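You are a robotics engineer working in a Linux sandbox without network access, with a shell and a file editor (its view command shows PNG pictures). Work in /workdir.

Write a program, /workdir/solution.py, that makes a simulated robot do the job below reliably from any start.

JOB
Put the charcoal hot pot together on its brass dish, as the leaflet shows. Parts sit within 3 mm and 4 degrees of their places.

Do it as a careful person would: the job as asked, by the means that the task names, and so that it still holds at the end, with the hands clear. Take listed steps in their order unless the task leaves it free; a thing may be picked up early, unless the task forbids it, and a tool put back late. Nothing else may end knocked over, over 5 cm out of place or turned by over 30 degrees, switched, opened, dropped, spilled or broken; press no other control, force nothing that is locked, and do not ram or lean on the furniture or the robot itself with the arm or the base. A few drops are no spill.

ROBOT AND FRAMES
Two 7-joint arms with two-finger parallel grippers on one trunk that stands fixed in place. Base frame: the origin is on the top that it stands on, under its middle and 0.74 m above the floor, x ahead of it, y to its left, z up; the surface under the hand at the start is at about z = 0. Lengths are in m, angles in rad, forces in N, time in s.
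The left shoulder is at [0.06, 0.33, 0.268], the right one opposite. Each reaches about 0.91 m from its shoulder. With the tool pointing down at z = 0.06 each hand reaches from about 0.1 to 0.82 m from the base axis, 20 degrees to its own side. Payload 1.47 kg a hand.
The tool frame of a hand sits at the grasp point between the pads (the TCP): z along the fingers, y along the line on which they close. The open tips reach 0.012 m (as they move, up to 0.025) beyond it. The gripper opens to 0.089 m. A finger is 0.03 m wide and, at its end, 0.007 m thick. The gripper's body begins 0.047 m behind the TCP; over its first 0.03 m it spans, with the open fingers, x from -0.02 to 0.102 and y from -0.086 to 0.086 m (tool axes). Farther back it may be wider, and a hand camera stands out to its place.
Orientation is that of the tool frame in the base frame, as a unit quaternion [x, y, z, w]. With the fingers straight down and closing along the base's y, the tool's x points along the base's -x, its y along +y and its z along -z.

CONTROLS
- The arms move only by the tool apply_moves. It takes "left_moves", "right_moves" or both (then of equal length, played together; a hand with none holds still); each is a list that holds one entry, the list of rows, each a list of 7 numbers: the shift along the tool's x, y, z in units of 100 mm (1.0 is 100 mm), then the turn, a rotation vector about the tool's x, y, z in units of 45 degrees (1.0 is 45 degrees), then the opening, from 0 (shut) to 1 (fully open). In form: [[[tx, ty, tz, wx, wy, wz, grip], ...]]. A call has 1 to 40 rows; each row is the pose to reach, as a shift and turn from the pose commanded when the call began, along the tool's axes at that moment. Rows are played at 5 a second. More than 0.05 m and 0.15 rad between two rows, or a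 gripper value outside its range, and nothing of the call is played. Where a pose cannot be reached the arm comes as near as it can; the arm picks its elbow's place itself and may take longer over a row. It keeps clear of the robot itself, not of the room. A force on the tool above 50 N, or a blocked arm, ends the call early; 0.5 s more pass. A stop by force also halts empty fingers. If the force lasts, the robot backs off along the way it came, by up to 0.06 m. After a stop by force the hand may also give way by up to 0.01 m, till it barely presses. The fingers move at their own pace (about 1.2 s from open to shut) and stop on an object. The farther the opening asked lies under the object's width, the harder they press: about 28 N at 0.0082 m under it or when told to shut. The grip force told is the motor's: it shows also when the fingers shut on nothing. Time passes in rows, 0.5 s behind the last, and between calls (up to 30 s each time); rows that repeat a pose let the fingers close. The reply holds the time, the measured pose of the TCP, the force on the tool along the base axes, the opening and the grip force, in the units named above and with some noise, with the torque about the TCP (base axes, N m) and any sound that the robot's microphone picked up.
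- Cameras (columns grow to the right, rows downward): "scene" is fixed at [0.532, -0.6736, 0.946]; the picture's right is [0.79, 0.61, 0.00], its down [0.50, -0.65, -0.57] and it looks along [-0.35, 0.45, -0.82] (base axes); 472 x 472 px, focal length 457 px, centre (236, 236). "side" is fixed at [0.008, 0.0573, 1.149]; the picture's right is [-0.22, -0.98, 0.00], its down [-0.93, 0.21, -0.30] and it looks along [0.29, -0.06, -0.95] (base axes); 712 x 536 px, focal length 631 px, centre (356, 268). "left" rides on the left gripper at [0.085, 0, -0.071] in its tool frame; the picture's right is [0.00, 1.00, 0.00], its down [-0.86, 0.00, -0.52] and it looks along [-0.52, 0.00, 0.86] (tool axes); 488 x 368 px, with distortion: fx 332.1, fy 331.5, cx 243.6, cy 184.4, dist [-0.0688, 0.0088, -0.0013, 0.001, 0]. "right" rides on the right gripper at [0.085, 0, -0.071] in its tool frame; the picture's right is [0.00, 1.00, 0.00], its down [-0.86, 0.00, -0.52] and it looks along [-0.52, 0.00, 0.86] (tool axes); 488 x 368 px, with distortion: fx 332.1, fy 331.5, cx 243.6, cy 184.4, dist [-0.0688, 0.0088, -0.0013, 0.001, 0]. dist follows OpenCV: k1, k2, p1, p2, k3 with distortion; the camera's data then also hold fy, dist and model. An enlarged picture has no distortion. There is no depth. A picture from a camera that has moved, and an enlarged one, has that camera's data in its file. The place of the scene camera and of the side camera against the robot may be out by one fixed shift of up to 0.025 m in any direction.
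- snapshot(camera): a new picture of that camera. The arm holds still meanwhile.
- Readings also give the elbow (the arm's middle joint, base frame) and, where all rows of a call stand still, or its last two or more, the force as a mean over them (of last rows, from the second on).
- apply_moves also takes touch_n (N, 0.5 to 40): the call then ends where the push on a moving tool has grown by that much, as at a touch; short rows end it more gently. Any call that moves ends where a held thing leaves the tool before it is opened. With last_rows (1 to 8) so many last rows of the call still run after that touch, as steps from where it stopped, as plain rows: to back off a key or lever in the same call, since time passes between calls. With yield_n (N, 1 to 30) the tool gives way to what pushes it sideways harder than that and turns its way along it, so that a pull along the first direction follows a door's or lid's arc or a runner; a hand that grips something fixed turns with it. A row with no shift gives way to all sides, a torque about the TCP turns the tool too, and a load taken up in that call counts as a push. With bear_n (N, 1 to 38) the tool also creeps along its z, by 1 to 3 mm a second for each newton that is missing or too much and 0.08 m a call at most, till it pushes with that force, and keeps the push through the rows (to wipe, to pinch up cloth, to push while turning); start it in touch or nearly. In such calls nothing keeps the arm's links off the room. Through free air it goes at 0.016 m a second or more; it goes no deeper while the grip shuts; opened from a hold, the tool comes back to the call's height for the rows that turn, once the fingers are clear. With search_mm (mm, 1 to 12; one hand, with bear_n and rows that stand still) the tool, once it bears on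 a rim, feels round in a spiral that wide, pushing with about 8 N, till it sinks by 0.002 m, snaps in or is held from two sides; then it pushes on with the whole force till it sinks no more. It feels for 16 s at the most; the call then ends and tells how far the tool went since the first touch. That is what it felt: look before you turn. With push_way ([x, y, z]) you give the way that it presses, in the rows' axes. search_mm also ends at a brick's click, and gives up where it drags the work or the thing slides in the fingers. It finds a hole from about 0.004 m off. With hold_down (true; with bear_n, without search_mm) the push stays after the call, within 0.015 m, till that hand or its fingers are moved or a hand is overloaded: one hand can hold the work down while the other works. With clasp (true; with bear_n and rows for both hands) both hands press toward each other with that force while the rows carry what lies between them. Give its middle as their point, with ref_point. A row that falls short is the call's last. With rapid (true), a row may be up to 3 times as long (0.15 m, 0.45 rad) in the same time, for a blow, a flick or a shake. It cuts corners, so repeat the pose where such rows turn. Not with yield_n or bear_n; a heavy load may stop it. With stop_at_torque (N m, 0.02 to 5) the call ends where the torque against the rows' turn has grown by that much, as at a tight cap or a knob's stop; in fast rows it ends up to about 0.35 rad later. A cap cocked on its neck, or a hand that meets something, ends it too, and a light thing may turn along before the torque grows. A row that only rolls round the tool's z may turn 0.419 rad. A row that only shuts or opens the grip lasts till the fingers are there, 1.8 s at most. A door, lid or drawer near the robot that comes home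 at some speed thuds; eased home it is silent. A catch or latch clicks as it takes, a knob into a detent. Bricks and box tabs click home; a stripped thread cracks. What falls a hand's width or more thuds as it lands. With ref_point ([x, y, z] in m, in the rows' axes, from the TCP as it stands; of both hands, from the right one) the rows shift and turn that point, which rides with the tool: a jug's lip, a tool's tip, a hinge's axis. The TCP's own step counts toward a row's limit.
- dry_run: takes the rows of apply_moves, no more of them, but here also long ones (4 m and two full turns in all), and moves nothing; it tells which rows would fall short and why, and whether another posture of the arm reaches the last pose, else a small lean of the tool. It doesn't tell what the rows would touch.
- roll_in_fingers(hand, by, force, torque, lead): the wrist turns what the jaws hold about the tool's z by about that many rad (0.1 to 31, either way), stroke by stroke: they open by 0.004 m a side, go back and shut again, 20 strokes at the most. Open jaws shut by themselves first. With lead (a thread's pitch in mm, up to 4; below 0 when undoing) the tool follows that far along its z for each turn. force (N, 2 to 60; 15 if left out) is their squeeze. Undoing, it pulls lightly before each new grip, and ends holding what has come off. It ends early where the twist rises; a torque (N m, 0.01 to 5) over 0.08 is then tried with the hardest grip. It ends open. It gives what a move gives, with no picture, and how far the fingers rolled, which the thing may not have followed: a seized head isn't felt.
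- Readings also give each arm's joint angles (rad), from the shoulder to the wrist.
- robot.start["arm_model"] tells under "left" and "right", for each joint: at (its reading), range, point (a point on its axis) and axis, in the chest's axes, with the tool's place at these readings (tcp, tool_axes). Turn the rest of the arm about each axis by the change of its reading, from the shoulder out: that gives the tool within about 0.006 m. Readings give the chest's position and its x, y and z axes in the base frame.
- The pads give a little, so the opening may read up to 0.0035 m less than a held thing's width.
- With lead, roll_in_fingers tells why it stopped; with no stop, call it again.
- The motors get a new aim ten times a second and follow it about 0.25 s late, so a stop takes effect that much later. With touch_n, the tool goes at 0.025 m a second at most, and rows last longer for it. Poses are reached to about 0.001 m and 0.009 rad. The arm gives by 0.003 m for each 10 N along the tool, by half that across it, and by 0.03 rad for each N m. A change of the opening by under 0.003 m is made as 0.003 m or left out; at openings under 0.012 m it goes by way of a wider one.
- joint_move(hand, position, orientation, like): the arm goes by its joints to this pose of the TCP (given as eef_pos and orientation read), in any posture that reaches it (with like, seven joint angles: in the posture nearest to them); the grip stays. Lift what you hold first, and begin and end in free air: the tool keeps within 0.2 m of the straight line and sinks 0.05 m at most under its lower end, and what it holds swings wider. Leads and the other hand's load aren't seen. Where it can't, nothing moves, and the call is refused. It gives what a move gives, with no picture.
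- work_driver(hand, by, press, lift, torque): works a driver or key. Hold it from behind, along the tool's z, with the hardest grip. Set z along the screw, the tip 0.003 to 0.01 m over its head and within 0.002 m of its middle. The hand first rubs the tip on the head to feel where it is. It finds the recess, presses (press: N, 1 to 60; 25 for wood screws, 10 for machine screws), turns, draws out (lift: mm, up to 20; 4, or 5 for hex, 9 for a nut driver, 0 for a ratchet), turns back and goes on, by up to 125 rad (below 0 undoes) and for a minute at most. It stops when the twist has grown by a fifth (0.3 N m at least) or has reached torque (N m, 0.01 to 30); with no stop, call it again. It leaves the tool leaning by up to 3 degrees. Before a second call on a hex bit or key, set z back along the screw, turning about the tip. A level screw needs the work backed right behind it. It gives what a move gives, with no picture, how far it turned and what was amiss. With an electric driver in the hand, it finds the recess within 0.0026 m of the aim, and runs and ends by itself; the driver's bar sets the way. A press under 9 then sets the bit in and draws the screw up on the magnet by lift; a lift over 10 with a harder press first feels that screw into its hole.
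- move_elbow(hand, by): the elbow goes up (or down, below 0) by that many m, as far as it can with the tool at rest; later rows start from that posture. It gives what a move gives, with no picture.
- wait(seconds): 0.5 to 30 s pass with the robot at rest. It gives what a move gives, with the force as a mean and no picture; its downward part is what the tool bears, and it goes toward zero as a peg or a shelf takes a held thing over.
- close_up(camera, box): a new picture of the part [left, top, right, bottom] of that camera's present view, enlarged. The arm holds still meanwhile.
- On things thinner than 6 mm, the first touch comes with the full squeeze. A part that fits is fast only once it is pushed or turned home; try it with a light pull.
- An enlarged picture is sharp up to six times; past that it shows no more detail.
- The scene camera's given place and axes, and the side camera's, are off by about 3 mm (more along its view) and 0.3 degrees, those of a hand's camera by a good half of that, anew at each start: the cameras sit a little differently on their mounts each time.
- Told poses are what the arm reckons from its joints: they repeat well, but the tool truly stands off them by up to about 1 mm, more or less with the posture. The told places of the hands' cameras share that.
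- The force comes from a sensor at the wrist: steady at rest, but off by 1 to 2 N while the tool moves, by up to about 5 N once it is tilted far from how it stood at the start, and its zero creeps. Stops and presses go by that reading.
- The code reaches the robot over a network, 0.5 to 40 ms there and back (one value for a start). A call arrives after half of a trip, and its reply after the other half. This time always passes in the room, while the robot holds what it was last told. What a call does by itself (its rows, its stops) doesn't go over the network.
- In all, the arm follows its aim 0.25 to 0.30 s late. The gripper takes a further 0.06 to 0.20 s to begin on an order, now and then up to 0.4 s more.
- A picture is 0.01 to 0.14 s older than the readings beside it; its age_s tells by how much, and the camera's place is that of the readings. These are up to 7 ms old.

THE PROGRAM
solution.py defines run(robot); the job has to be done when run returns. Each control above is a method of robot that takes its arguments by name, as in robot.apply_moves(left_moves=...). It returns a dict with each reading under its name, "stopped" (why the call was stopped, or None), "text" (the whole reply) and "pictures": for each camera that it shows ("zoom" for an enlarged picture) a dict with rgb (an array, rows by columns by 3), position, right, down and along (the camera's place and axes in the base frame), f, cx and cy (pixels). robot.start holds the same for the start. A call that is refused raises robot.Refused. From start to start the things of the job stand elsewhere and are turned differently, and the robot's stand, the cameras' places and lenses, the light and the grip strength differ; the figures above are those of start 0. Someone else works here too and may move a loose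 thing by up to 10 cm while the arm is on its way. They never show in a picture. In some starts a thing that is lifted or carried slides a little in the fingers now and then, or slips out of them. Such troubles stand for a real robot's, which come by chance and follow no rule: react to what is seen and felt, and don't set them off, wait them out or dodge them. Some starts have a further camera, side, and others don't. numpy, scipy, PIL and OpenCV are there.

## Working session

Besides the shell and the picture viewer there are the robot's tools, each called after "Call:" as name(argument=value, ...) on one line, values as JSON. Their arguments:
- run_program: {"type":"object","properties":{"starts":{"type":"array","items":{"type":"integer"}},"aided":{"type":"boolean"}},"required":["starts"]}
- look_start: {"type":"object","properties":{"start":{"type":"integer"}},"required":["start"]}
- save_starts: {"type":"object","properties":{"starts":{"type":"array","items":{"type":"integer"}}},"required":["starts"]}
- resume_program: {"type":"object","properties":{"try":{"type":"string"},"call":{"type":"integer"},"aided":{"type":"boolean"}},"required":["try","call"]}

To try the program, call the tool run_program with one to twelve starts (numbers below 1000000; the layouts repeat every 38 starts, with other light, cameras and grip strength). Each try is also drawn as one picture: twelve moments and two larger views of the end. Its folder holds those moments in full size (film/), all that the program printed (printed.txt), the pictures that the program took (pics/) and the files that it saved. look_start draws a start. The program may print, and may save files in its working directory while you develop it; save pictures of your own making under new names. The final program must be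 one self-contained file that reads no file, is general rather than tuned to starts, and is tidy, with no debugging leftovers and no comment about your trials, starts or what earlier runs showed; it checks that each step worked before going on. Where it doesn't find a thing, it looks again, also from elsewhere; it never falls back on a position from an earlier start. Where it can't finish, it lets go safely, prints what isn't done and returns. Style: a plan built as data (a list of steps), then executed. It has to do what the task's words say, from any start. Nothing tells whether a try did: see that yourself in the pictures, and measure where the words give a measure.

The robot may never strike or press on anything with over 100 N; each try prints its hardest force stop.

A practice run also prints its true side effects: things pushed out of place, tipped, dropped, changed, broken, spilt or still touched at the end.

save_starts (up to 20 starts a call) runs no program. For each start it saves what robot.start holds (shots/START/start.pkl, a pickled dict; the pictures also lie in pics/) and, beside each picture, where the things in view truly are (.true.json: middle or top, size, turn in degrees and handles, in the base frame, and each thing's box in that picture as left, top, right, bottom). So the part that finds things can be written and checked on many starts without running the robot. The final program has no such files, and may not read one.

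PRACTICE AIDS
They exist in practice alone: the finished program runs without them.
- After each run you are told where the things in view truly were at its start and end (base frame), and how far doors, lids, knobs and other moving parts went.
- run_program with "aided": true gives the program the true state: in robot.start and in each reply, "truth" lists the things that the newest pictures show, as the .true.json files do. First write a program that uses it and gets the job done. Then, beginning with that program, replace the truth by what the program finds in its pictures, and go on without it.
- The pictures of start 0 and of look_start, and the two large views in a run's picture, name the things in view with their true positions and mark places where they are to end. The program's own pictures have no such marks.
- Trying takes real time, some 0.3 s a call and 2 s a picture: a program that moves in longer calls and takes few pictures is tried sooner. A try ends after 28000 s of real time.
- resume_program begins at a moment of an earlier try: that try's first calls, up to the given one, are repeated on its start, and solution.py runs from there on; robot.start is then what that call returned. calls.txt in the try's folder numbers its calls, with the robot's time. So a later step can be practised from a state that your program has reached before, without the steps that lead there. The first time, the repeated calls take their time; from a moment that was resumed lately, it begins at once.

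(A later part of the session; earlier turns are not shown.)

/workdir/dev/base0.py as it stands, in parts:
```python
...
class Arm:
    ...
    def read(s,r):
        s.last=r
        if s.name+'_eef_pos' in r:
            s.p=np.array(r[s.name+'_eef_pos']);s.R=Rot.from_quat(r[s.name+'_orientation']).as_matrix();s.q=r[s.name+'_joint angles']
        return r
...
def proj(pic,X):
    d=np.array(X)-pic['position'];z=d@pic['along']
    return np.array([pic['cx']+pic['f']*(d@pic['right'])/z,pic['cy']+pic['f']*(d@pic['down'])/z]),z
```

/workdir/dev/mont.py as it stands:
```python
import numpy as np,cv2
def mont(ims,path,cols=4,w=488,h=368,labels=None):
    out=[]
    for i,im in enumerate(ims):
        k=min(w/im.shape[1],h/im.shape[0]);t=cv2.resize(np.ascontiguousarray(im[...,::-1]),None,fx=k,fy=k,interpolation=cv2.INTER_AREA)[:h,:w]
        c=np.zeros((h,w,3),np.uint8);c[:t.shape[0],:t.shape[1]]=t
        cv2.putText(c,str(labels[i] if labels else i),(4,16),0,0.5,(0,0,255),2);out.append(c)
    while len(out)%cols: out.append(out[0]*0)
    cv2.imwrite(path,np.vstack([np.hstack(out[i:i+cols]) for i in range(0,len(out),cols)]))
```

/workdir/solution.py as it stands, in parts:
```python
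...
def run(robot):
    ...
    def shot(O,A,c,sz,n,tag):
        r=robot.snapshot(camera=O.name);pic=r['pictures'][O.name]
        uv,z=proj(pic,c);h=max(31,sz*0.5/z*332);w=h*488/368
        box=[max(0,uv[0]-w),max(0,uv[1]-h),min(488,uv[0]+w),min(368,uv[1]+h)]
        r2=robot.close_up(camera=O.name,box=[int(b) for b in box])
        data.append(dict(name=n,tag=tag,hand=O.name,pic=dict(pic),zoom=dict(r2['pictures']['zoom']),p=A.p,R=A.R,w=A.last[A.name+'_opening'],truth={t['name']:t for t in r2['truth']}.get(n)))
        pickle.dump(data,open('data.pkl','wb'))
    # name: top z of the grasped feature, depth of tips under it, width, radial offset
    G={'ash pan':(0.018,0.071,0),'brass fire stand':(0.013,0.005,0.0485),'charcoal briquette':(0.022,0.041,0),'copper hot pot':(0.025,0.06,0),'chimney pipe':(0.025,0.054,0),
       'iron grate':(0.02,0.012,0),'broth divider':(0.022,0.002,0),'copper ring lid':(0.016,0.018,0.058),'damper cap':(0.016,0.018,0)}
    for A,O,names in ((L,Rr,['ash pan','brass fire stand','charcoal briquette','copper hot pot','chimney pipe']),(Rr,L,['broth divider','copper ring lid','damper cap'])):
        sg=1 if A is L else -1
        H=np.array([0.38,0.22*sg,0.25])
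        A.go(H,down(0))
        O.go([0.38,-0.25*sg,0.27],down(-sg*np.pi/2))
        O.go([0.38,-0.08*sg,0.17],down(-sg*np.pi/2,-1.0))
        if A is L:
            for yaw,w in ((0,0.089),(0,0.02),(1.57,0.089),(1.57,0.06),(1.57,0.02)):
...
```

View /workdir/pics/a.png

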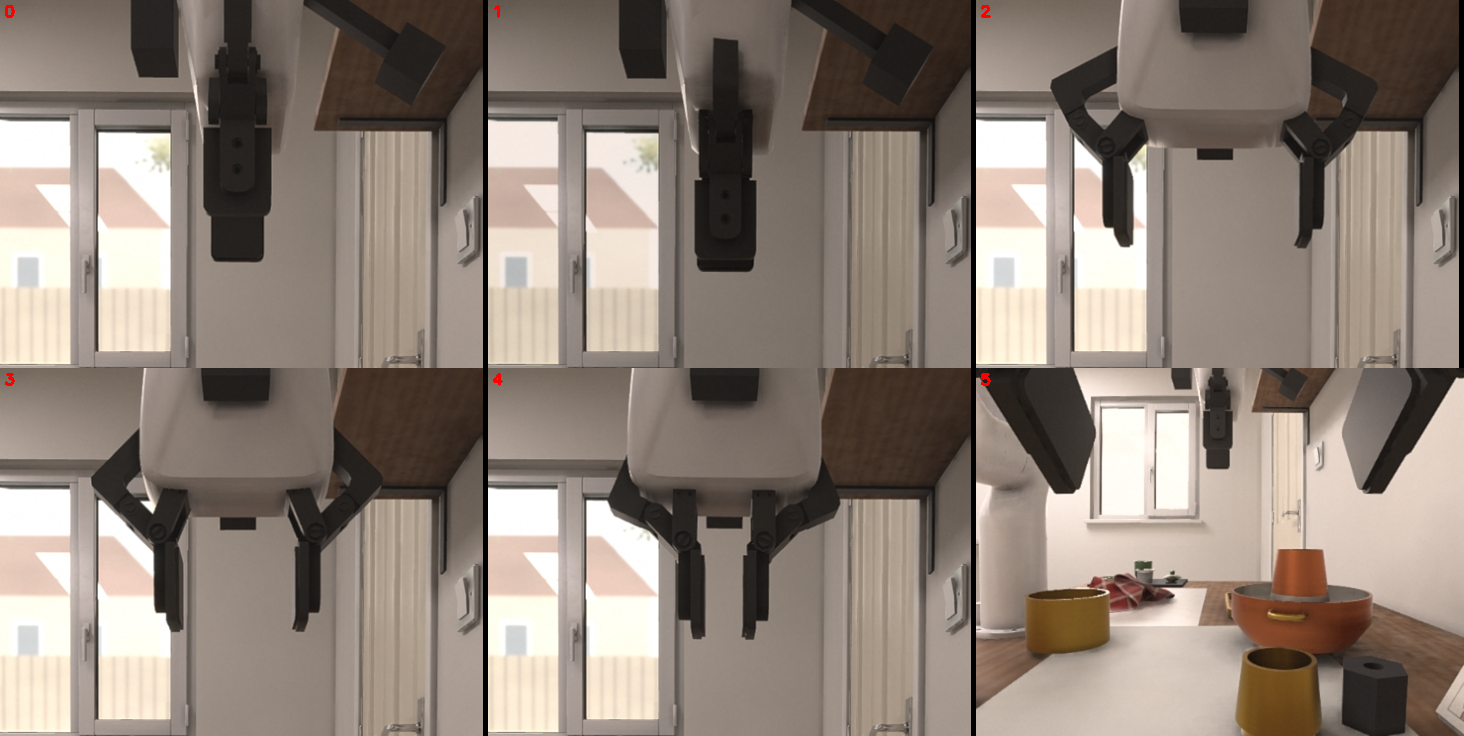

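View /workdir/pics/b.png

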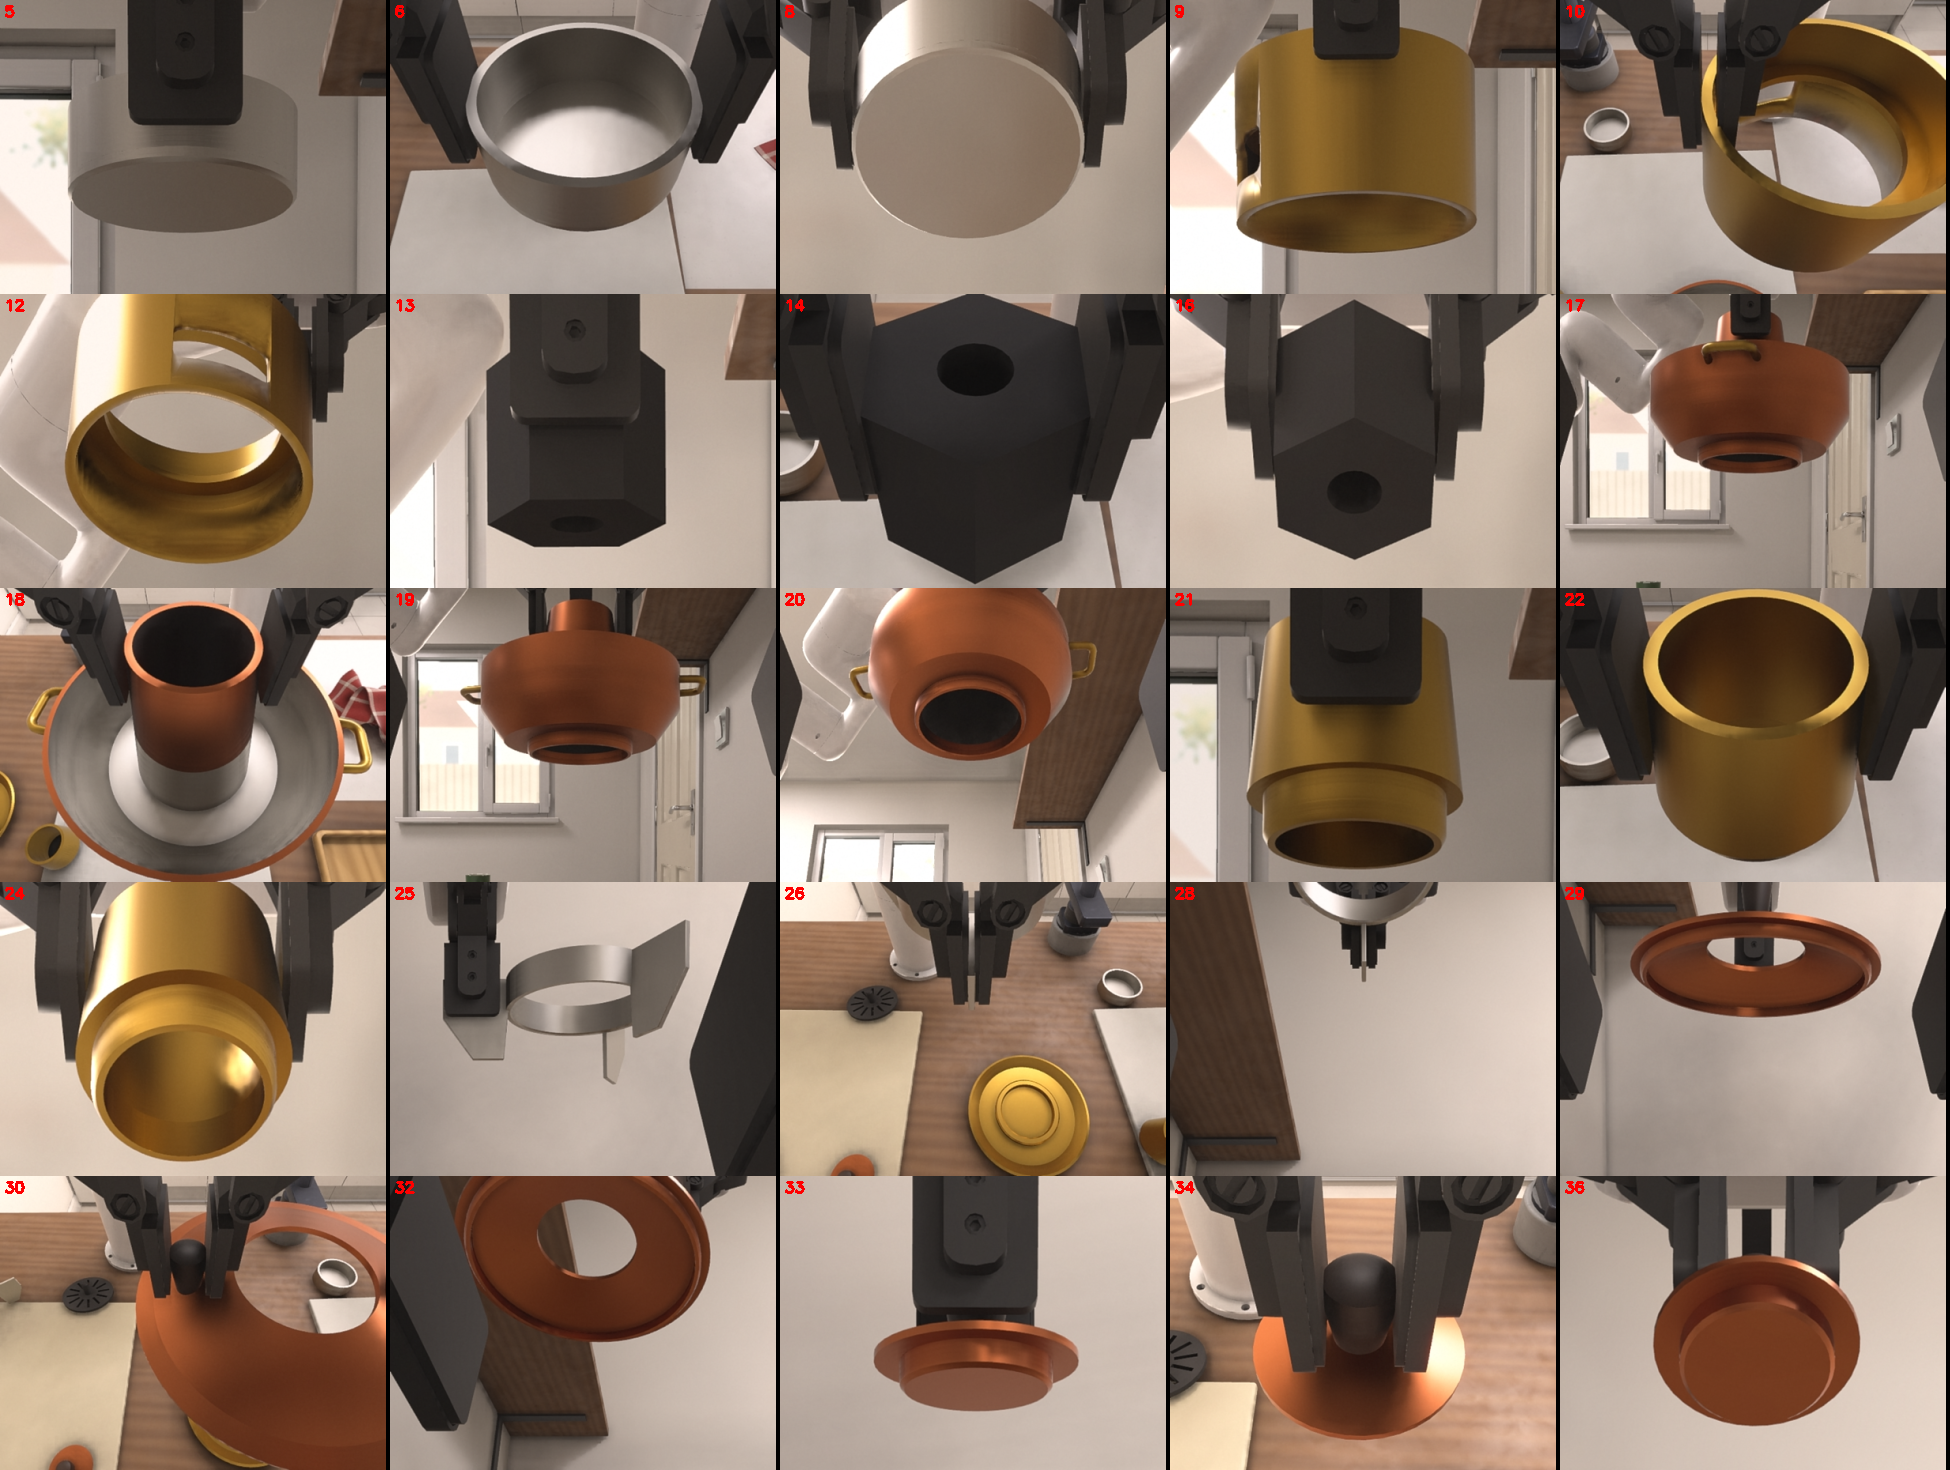

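```bash
cd /workdir/dev; cat > shapefit.py <<'EOF'
"""bundle-adjust lathe profiles against saved close-ups"""
import pickle,sys,numpy as np,cv2
from scipy.spatial.transform import Rotation as Rot
from mont import mont
PROF={
'brass dish':[(0,0),(71,0),(84,18),(82,19.4),(70,3),(44.5,3),(44.5,10),(43,11),(38,11),(36.5,9.5),(36.5,3),(0,3)],
'ash pan':[(0,0),(34.5,0),(35.5,1),(35.5,26),(32.5,26),(32.5,3),(0,3)],
'brass fire stand':[(46.5,0),(50.5,0),(50.5,62),(46.3,62),(46.3,42),(38,42),(38,39),(46.3,36)],
'iron grate':[(0,0),(45,0),(45,5),(6,5),(6,28.5),(4.5,30),(0,30)],
'copper hot pot':[(42,0),(44,0),(45,2),(45,10),(62,10),(82,38),(85,66),(82,66),(79,39),(60,13),(41,13),(35,62),(28,120),(25,120),(38,10),(42,10)],
'broth divider':[(41,30),(44,30),(44,46),(41,46)],
'copper ring lid':[(78,0),(80,0),(81,1.5),(81,6),(87,6),(87,8.5),(76,13),(36,23),(36,20),(78,9)],
'chimney pipe':[(21,0),(22.7,0),(24,2),(24,12),(28.5,12),(24,52),(21,52)],
'damper cap':[(0,0),(19.5,0),(20.3,1),(20.3,7),(27,7),(27,9),(6,13),(9,26),(8.5,32),(0,33)],
'charcoal briquette':[(7,0),(20,0),(20,40),(7,40)],
}
FIX={'brass dish':[(2,0),(1,1)],'ash pan':[(3,0),(3,1)],'brass fire stand':[(2,0),(2,1)],'iron grate':[(2,0),(5,1)],'copper hot pot':[(6,0),(12,1)],'broth divider':[(2,1)],'copper ring lid':[(4,0),(1,1)],'chimney pipe':[(4,0),(5,1)],'damper cap':[(4,0),(1,1)],'charcoal briquette':[(3,1)]}
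def sdfmap(pr):
    k=8;im=np.zeros((200*k,200*k),np.uint8)
    q=np.array(pr,float);q[q[:,0]<0.01,0]=-10
    cv2.fillPoly(im,[np.round((q+30)*k*16).astype(np.int32)],1,shift=4)
    return cv2.distanceTransform(im,cv2.DIST_L2,5)/k
def vis(m,P,eye):
    d=eye-P;d/=np.linalg.norm(d,axis=1)[:,None]
    Q=P[:,None]+d[:,None]*np.arange(0.7,180,1.)[None,:,None]
    r=np.hypot(Q[...,0],Q[...,1])
    return m[np.clip((Q[...,2]+30)*8+.5,0,1599).astype(int),np.clip((r+30)*8+.5,0,1599).astype(int)].max(1)<0.3
def edges(pr,eye):
    pr=np.array(pr,float);n=len(pr);P=[];T=[];W=[];A=[]
    for k,(r,z) in enumerate(pr):
        if r<0.01: continue
        a=np.linspace(0,2*np.pi,90,endpoint=False);w=np.zeros((90,n));w[:,k]=1
        P.append(np.c_[r*np.cos(a),r*np.sin(a),a*0+z]);T.append(np.c_[-np.sin(a),np.cos(a),a*0]);W.append(w);A.append(a)
        r2,z2=pr[(k+1)%n]
        if z2-z>3:
            c=(r+(r2-r)/(z2-z)*(eye[2]-z))/np.hypot(*eye[:2])
            if abs(c)<1:
                for sg in(-1,1):
                    a=np.arctan2(eye[1],eye[0])+sg*np.arccos(c);t=np.linspace(.1,.9,12);rr=r+(r2-r)*t
                    w=np.zeros((12,n));w[:,k]=1-t;w[:,(k+1)%n]=t
                    P.append(np.c_[rr*np.cos(a),rr*np.sin(a),z+(z2-z)*t]);v=np.array([(r2-r)*np.cos(a),(r2-r)*np.sin(a),z2-z]);T.append(np.tile(v/np.linalg.norm(v),(12,1)));W.append(w);A.append(t*0+a)
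    return [np.concatenate(x) for x in (P,T,W,A)]
def views(name):
    V=[]
    for f in ('005_start4','006_start21'):
        for i,d in enumerate(pickle.load(open(f'../runs/{f}/data.pkl','rb'))):
            t=d['truth']
            if d['name']!=name or t is None: continue
            if name=='broth divider' and d.get('tag') in('own','under'): continue
            R=Rot.from_euler('z',t['yaw'],degrees=True).as_matrix()
            if t['tilt']>3: R=Rot.from_rotvec(np.radians(t['tilt'])*np.array([0.156,-0.988,0])).as_matrix()@R
            p=np.array(t['centre'])*1000-R@[0,18 if 'divider' in name else 0,t['size'][2]*500]
            z=d['zoom'];C=np.array([z['right'],z['down'],z['along']])
            V.append(dict(R=C@R,p=C@(p-z['position']*1000),z=z,img=cv2.GaussianBlur(np.sqrt(z['rgb'].astype(np.float32)+5),(0,0),0.8),dp=np.zeros(6)))
    return V
def fit(name):
    pr=np.array(PROF[name],float);pr0=pr.copy();V=views(name);n=len(pr)
    for it,sig in enumerate([3,3,2,2,1.5,1.5,1.2,1.2,1,1,1,.8,.8,.6,.6,.5,.4,.4,.3,.3,.3,.3]):
        m=sdfmap(pr);N=2*n+6*len(V);H=np.zeros((N,N));b=np.zeros(N);sup=np.zeros(n);cnt=np.zeros(n);ims=[]
        for j,v in enumerate(V):
            eye=-v['R'].T@v['p'];P,T,W,A=edges(pr,eye);k=vis(m,P,eye)
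            if 'briq' in name: k&=np.hypot(P[:,0],P[:,1])<10
            P,T,W,A=P[k],T[k],W[k],A[k]
            z=v['z'];X=P@v['R'].T+v['p'];pj=lambda X:X[:,:2]/X[:,2:]*z['f']+[z['cx']-.5,z['cy']-.5]
            uv=pj(X);t=pj(X+T@v['R'].T*.01)-uv;t/=np.linalg.norm(t,axis=1)[:,None];nn=t[:,::-1]*[1,-1]
            ppm=z['f']/X[:,2].mean();sp=max(sig*ppm,0.7);s=np.arange(-int(3*sp+3),int(3*sp+3)+.1,0.5)
            c=sum(cv2.remap(v['img'],(uv[:,None]+o*t[:,None]+s[None,:,None]*nn[:,None]).astype(np.float32),None,cv2.INTER_LINEAR,borderMode=cv2.BORDER_REPLICATE) for o in(-2,-1,0,1,2))/5
            g=np.linalg.norm(c[:,2:]-c[:,:-2],axis=2);a_,b_,c_=g[:,:-2],g[:,1:-1],g[:,2:]
            pk=(b_>a_)&(b_>=c_)&(b_>0.07);pos=s[2:-2]+np.where(pk,0.25*(a_-c_)/np.minimum(a_-2*b_+c_,-1e-9),0)
            w=pk*b_**2/(b_**2+0.25**2)*np.exp(-pos**2/2/sp**2);ws=w.sum(1);res=(w*pos).sum(1)/(ws+1e-9);wt=ws/(ws+0.3)
            wt*=(uv[:,0]>2)&(uv[:,1]>2)&(uv[:,0]<z['rgb'].shape[1]-3)&(uv[:,1]<z['rgb'].shape[0]-3)
            G=z['f']/X[:,2:]*np.c_[nn,-(nn*X[:,:2]).sum(1)/X[:,2]];Gl=G@v['R']
            J=np.zeros((len(P),N));J[:,:n]=W*(Gl[:,0]*np.cos(A)+Gl[:,1]*np.sin(A))[:,None];J[:,n:2*n]=W*Gl[:,2:]
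            o=2*n+6*j;J[:,o:o+3]=Gl;J[:,o+3:o+6]=np.cross(P,Gl)
            H+=J.T@(J*wt[:,None])/(2*sp)**2;b+=J.T@(wt*res)/(2*sp)**2
            pw=1/np.array([1.5]*3+[0.015]*3)**2;H[o:o+6,o:o+6]+=np.diag(pw);b[o:o+6]-=pw*v['dp']
            sup+=W.T@wt;cnt+=W.sum(0)
            im=z['rgb'].copy()
            for (x,y),q in zip(uv,wt): cv2.circle(im,(int(round(x)),int(round(y))),1,(0,255,0) if q>.25 else (0,80,255),-1)
            ims.append(im[::-1,::-1])
        pw=np.full((2,n),1/(0.01 if it<3 else 3)**2);pw[0,pr0[:,0]==0]=1e8
        for k,a in FIX[name]: pw[a,k]=1e6
        H[:2*n,:2*n]+=np.diag(pw.ravel());b[:2*n]-=pw.ravel()*(pr-pr0).T.ravel()
        x=np.linalg.solve(H,b);pr+=x[:2*n].reshape(2,n).T
        for j,v in enumerate(V):
            d=x[2*n+6*j:][:6];v['dp']+=d;v['p']=v['p']+v['R']@d[:3];v['R']=v['R']@Rot.from_rotvec(d[3:]).as_matrix()
    print(name,' '.join(f'({r:.1f},{z:.1f})[{a/max(c,1):.1f}]' for (r,z),a,c in zip(pr,sup,cnt)))
    print('   depth shifts',[round(float((v['R']@v['dp'][:3])[2]),1) for v in V],'dz',np.mean([v['dp'][2] for v in V]).round(1))
    return ims
if __name__=='__main__':
    out={n:fit(n) for n in PROF}
    pickle.dump(out,open('/tmp/ov.pkl','wb'))
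EOF
time python3 shapefit.py; python3 - <<'EOF'
import pickle,sys
sys.path.insert(0,'/workdir/dev')
from mont import *
o=pickle.load(open('/tmp/ov.pkl','rb'))
mont([o['brass dish'][2],o['brass dish'][3],o['brass fire stand'][2],o['brass fire stand'][7],o['copper hot pot'][6],o['copper hot pot'][7],o['copper ring lid'][3],o['copper ring lid'][4],o['broth divider'][3],o['damper cap'][0],o['iron grate'][3],o['chimney pipe'][3]],'/workdir/pics/a.png',4,440,332)
EOF
```

```text
brass dish (0.0,0.0)[0.0] (70.0,0.0)[0.8] (84.0,17.2)[0.7] (80.7,18.6)[0.7] (68.9,4.3)[0.7] (45.5,4.5)[0.7] (45.5,11.3)[0.6] (45.5,11.3)[0.6] (37.8,13.1)[0.7] (37.8,13.1)[0.7] (36.6,3.7)[0.6] (0.0,3.0)[0.0]
   depth shifts [-1.8, -1.7, -1.9, -1.9] dz 0.6
ash pan (0.0,0.0)[0.0] (35.4,1.0)[0.6] (35.4,1.0)[0.6] (35.5,26.0)[0.7] (32.4,25.9)[0.6] (35.4,1.0)[0.6] (0.0,3.0)[0.0]
   depth shifts [-1.1, -1.4, -1.0, -0.8, -0.7, 0.1, -0.8, -1.6] dz -0.1
brass fire stand (46.8,-0.6)[0.6] (50.3,-0.0)[0.7] (50.5,62.0)[0.7] (46.3,61.9)[0.7] (46.4,40.1)[0.5] (37.8,40.0)[0.7] (37.8,40.0)[0.7] (46.6,36.2)[0.5]
   depth shifts [-0.7, -0.5, -0.6, -0.5, -1.0, -0.7, -1.7, -1.6] dz -0.4
iron grate (0.0,0.0)[0.0] (45.0,1.2)[0.7] (45.0,6.0)[0.7] (6.0,5.8)[0.6] (6.2,27.9)[0.6] (4.5,30.0)[0.6] (0.0,30.0)[0.0]
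   depth shifts [-0.6, -0.6, -0.5, -0.8] dz -0.8
copper hot pot (41.8,-0.5)[0.7] (41.8,-0.5)[0.7] (44.0,-0.2)[0.6] (44.2,9.9)[0.6] (65.8,9.8)[0.7] (85.2,38.6)[0.4] (85.0,67.9)[0.6] (82.0,68.0)[0.7] (83.8,36.5)[0.2] (64.5,14.1)[0.7] (42.5,13.6)[0.6] (35.2,66.2)[0.6] (28.1,120.0)[0.6] (24.6,120.2)[0.8] (40.5,10.0)[0.7] (40.5,10.0)[0.7]
   depth shifts [-0.9, -0.4, -0.0, -0.6, -0.2, -0.4, -0.5, -0.6, -1.9] dz -0.5
broth divider (40.1,28.6)[0.6] (43.1,27.7)[0.5] (43.4,46.0)[0.6] (40.0,45.8)[0.7]
   depth shifts [-0.2, -0.6, -0.9, -0.4, 0.7] dz -0.2
copper ring lid (79.0,-0.0)[0.6] (79.0,-0.0)[0.6] (79.0,-0.0)[0.6] (80.4,6.1)[0.5] (87.0,6.0)[0.6] (87.1,9.0)[0.6] (77.1,10.9)[0.5] (34.8,26.7)[0.7] (35.0,23.3)[0.7] (76.0,7.3)[0.6]
   depth shifts [1.2, 1.9, 1.1, 0.9, -0.0, -2.6, 0.2, -0.5] dz -0.6
chimney pipe (21.0,-0.2)[0.8] (23.0,-0.1)[0.7] (23.0,-0.1)[0.7] (24.4,11.8)[0.7] (28.5,11.9)[0.7] (24.1,52.0)[0.7] (21.1,52.0)[0.8]
   depth shifts [1.2, 0.3, 1.0, -0.4, 0.3, -0.5, -0.3] dz -0.7
damper cap (0.0,0.0)[0.0] (19.9,0.0)[0.7] (20.0,0.0)[0.7] (20.1,5.7)[0.7] (27.0,7.4)[0.7] (27.0,7.4)[0.7] (6.6,12.8)[0.7] (8.8,25.8)[0.5] (8.4,30.7)[0.7] (0.0,33.0)[0.0]
   depth shifts [-2.0, -0.0, -0.0, 0.1, -1.5, -1.5, -2.2, -0.3, -1.7] dz 0.2
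charcoal briquette (7.2,1.1)[0.7] (20.0,0.0)[0.0] (20.0,40.0)[0.0] (7.0,40.0)[0.8]
   depth shifts [-0.3, -1.0, -0.3, -0.2, 0.6, -0.3, 0.3, 0.7] dz -0.2
real	0m27.745s
user	0m49.762s
sys	0m0.765s
```

View /workdir/pics/a.png

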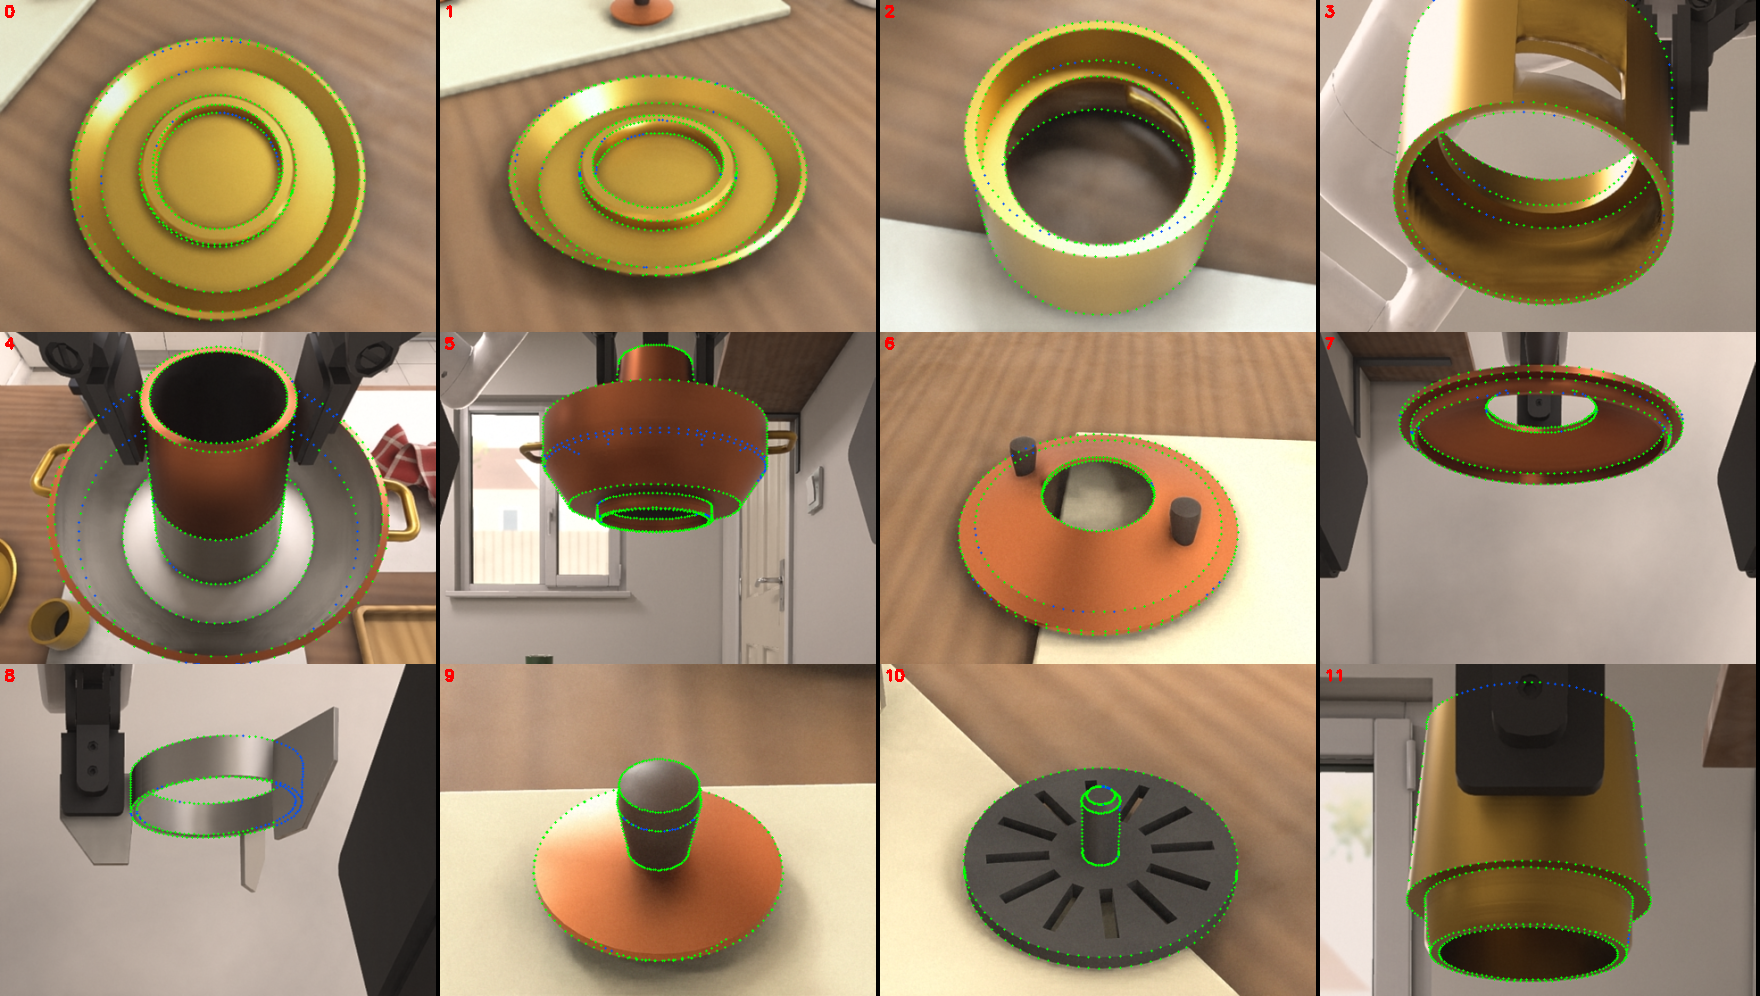

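```bash
cd /workdir/dev; export OMP_NUM_THREADS=1 OPENBLAS_NUM_THREADS=1; python3 - <<'EOF'
s=open('shapefit.py').read()
s=s.replace("[3,3,2,2,1.5,1.5,1.2,1.2,1,1,1,.8,.8,.6,.6,.5,.4,.4,.3,.3,.3,.3]","[3,2,2,1.5,1.2,1,1,.8,.6,.6,.5,.5,.4,.4,.3,.3,.3,.3,.3,.25,.25,.25,.2,.2,.2,.2,.2]").replace("0.01 if it<3 else 3","0.001 if it<14 else 1").replace("    return ims","    return ims,V")
open('shapefit.py','w').write(s)
import shapefit as S, numpy as np, cv2, pickle
from mont import mont
S.PROF.update({
'brass dish':[(0,0),(70,0),(84,17.4),(81,19),(69,4),(45.5,4),(45.5,10.5),(44,12),(38,12),(36.5,10.5),(36.5,4),(0,4)],
'ash pan':[(0,0),(34.3,0),(35.5,1.2),(35.5,26),(32.5,26),(32.5,3),(0,3)],
'brass fire stand':[(46.3,0),(49.5,0),(50.3,0.8),(50.3,62),(46.3,62),(46.3,40),(38,40),(38,36),(46.3,36)],
'iron grate':[(0,0),(45,0),(45,5),(6,5),(6,28),(4.2,30),(0,30)],
'copper hot pot':[(41.3,0),(43.8,0),(45.3,2),(45.3,10),(66,10),(85,40),(85,68),(82,68),(82,41),(64.5,14),(42.5,14),(35.2,66),(28,120),(25,120),(40.5,10)],
'broth divider':[(40,28),(43,28),(43,46),(40,46)],
'copper ring lid':[(77,0),(79.5,0),(81,1.5),(81,6),(87,6),(87,9),(77,11),(35,26.5),(35,23),(77,7.3)],
'chimney pipe':[(21,0),(22.7,0),(24.2,2),(24.2,12),(28.5,12),(24,52),(21,52)],
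'damper cap':[(0,0),(19,0),(20.2,1.2),(20.2,6),(27,6),(27,8.5),(6.6,12.8),(9,26),(8.5,31),(0,33)],
})
S.FIX['brass fire stand']=[(3,1)];S.FIX['broth divider']=[(2,1)];S.FIX['brass dish']=[(2,0),(3,1)]
O={n:S.fit(n) for n in S.PROF}
pickle.dump(O,open('/tmp/ov.pkl','wb'))
def flat(v,fn,xs,ys,k):
    x,y=np.meshgrid(np.arange(xs[0],xs[1],1/k),np.arange(ys[1],ys[0],-1/k));X=np.stack(fn(x,y),-1)@v['R'].T+v['p'];z=v['z']
    im=cv2.remap(z['rgb'],(X[...,:2]/X[...,2:]*z['f']+[z['cx']-.5,z['cy']-.5]).astype(np.float32),None,cv2.INTER_CUBIC)
    im=(255*(im/255)**0.7).astype(np.uint8)
    for a in range(xs[0]//10*10,xs[1],10):
        for b in range(ys[0]//10*10,ys[1],10): cv2.circle(im,(int((a-xs[0])*k),int((ys[1]-b)*k)),1,(0,255,0),-1)
        cv2.putText(im,str(a),(int((a-xs[0])*k)-8,im.shape[0]-3),0,.35,(0,255,255))
    for b in range(ys[0]//10*10,ys[1],10): cv2.putText(im,str(b),(0,int((ys[1]-b)*k)+3),0,.35,(0,255,255))
    return im
ims=[]
V=O['copper hot pot'][1]
ims.append(flat(V[2],lambda x,y:(x,y,x*0+58),(65,125),(-25,25),7))
ims.append(flat(V[7],lambda x,y:(x,x*0-16*np.sign((V[7]['R'].T@V[7]['p'])[1]),y),(65,125),(30,80),7))
V=O['broth divider'][1]
for j,a in ((4,90),(4,210),(4,330)):
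    a=np.radians(a);ims.append(flat(V[3 if a<2 else 2],lambda x,y:(x*np.cos(a),x*np.sin(a),y),(30,95),(-5,50),6.5))
V=O['brass fire stand'][1]
ims.append(flat(V[7],lambda x,y:(50.3*np.cos(np.radians(x)),50.3*np.sin(np.radians(x)),y),(-130,-50),(-5,50),6))
V=O['copper ring lid'][1]
ims.append(flat(V[1],lambda x,y:(x,y,x*0+38),(-75,75),(-25,25),3.2))
V=O['iron grate'][1]
ims.append(flat(V[1],lambda x,y:(x,y,x*0+5),(-15,50),(-25,25),7))
mont(ims,'../pics/a.png',4,480,360)
EOF
```

```text
brass dish (0.0,0.0)[0.0] (70.0,0.1)[0.8] (84.0,17.5)[0.7] (80.7,19.0)[0.7] (68.9,4.6)[0.7] (45.5,4.7)[0.7] (45.5,11.5)[0.6] (43.4,13.6)[0.7] (37.8,13.4)[0.7] (36.1,11.1)[0.5] (36.5,4.2)[0.6] (0.0,4.0)[0.0]
   depth shifts [-1.6, -1.4, -1.8, -2.0] dz 0.4
ash pan (0.0,0.0)[0.0] (34.3,-0.1)[0.7] (35.4,1.2)[0.7] (35.5,26.0)[0.7] (32.4,25.9)[0.7] (32.4,3.9)[0.4] (0.0,3.0)[0.0]
   depth shifts [-1.2, -1.4, -1.2, -1.2, -0.6, -0.0, -0.8, -1.5] dz 0.1
brass fire stand (46.9,-0.6)[0.5] (50.5,-0.1)[0.7] (50.5,-0.1)[0.7] (50.7,62.0)[0.7] (46.5,61.9)[0.7] (46.5,40.0)[0.5] (37.9,40.0)[0.7] (38.2,36.0)[0.6] (46.5,35.9)[0.5]
   depth shifts [-0.0, 0.1, 0.0, 0.3, -0.2, -0.3, -1.0, -0.5] dz -0.5
iron grate (0.0,0.0)[0.0] (45.0,1.3)[0.7] (45.0,6.0)[0.7] (6.1,5.9)[0.5] (6.2,27.9)[0.6] (4.5,30.0)[0.6] (0.0,30.0)[0.0]
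   depth shifts [-0.5, -0.4, -0.3, -0.7] dz -0.9
copper hot pot (41.8,-0.4)[0.7] (44.1,0.1)[0.6] (45.9,1.6)[0.4] (45.6,9.4)[0.6] (65.9,9.9)[0.6] (85.1,39.7)[0.4] (85.0,67.9)[0.6] (82.0,68.0)[0.7] (82.9,40.1)[0.2] (64.5,14.1)[0.7] (42.5,13.8)[0.6] (35.2,66.2)[0.6] (28.1,120.0)[0.6] (24.6,120.2)[0.7] (40.5,10.1)[0.7]
   depth shifts [-1.0, -0.4, -0.0, -0.6, 0.0, -0.4, -0.5, -0.8, -1.9] dz -0.5
broth divider (40.0,28.6)[0.6] (43.3,28.0)[0.5] (43.4,46.0)[0.6] (40.0,45.9)[0.7]
   depth shifts [-0.4, -0.4, -0.9, -0.4, 0.5] dz -0.2
copper ring lid (76.5,-0.3)[0.6] (79.0,-0.0)[0.5] (80.9,1.3)[0.4] (80.8,5.6)[0.6] (87.0,5.8)[0.6] (87.1,8.8)[0.6] (77.1,10.7)[0.5] (34.8,26.7)[0.7] (35.0,23.3)[0.7] (76.3,7.6)[0.7]
   depth shifts [1.3, 1.9, 1.1, 1.0, -0.0, -2.6, 0.4, 0.1] dz -0.6
chimney pipe (20.9,-0.1)[0.7] (23.0,-0.1)[0.7] (24.3,1.9)[0.5] (24.3,11.8)[0.8] (28.5,11.9)[0.6] (24.1,52.0)[0.7] (21.0,52.0)[0.7]
   depth shifts [0.1, -0.1, 0.4, -0.7, 0.3, -0.8, -0.9] dz -0.5
damper cap (0.0,0.0)[0.0] (19.0,-0.0)[0.7] (20.2,1.1)[0.7] (20.2,6.9)[0.6] (27.0,7.0)[0.7] (26.9,9.0)[0.7] (6.5,13.0)[0.7] (8.9,25.3)[0.5] (8.5,31.0)[0.6] (0.0,33.0)[0.0]
   depth shifts [0.4, 0.6, 0.3, 0.9, 0.9, 0.9, -1.4, 0.7, 0.1] dz -0.6
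charcoal briquette (7.1,0.6)[0.7] (20.0,0.0)[0.0] (20.0,40.0)[0.0] (7.0,40.0)[0.8]
   depth shifts [-0.0, 0.0, -0.2, -0.3, 0.4, -0.3, 0.1, 0.1] dz -0.2
```

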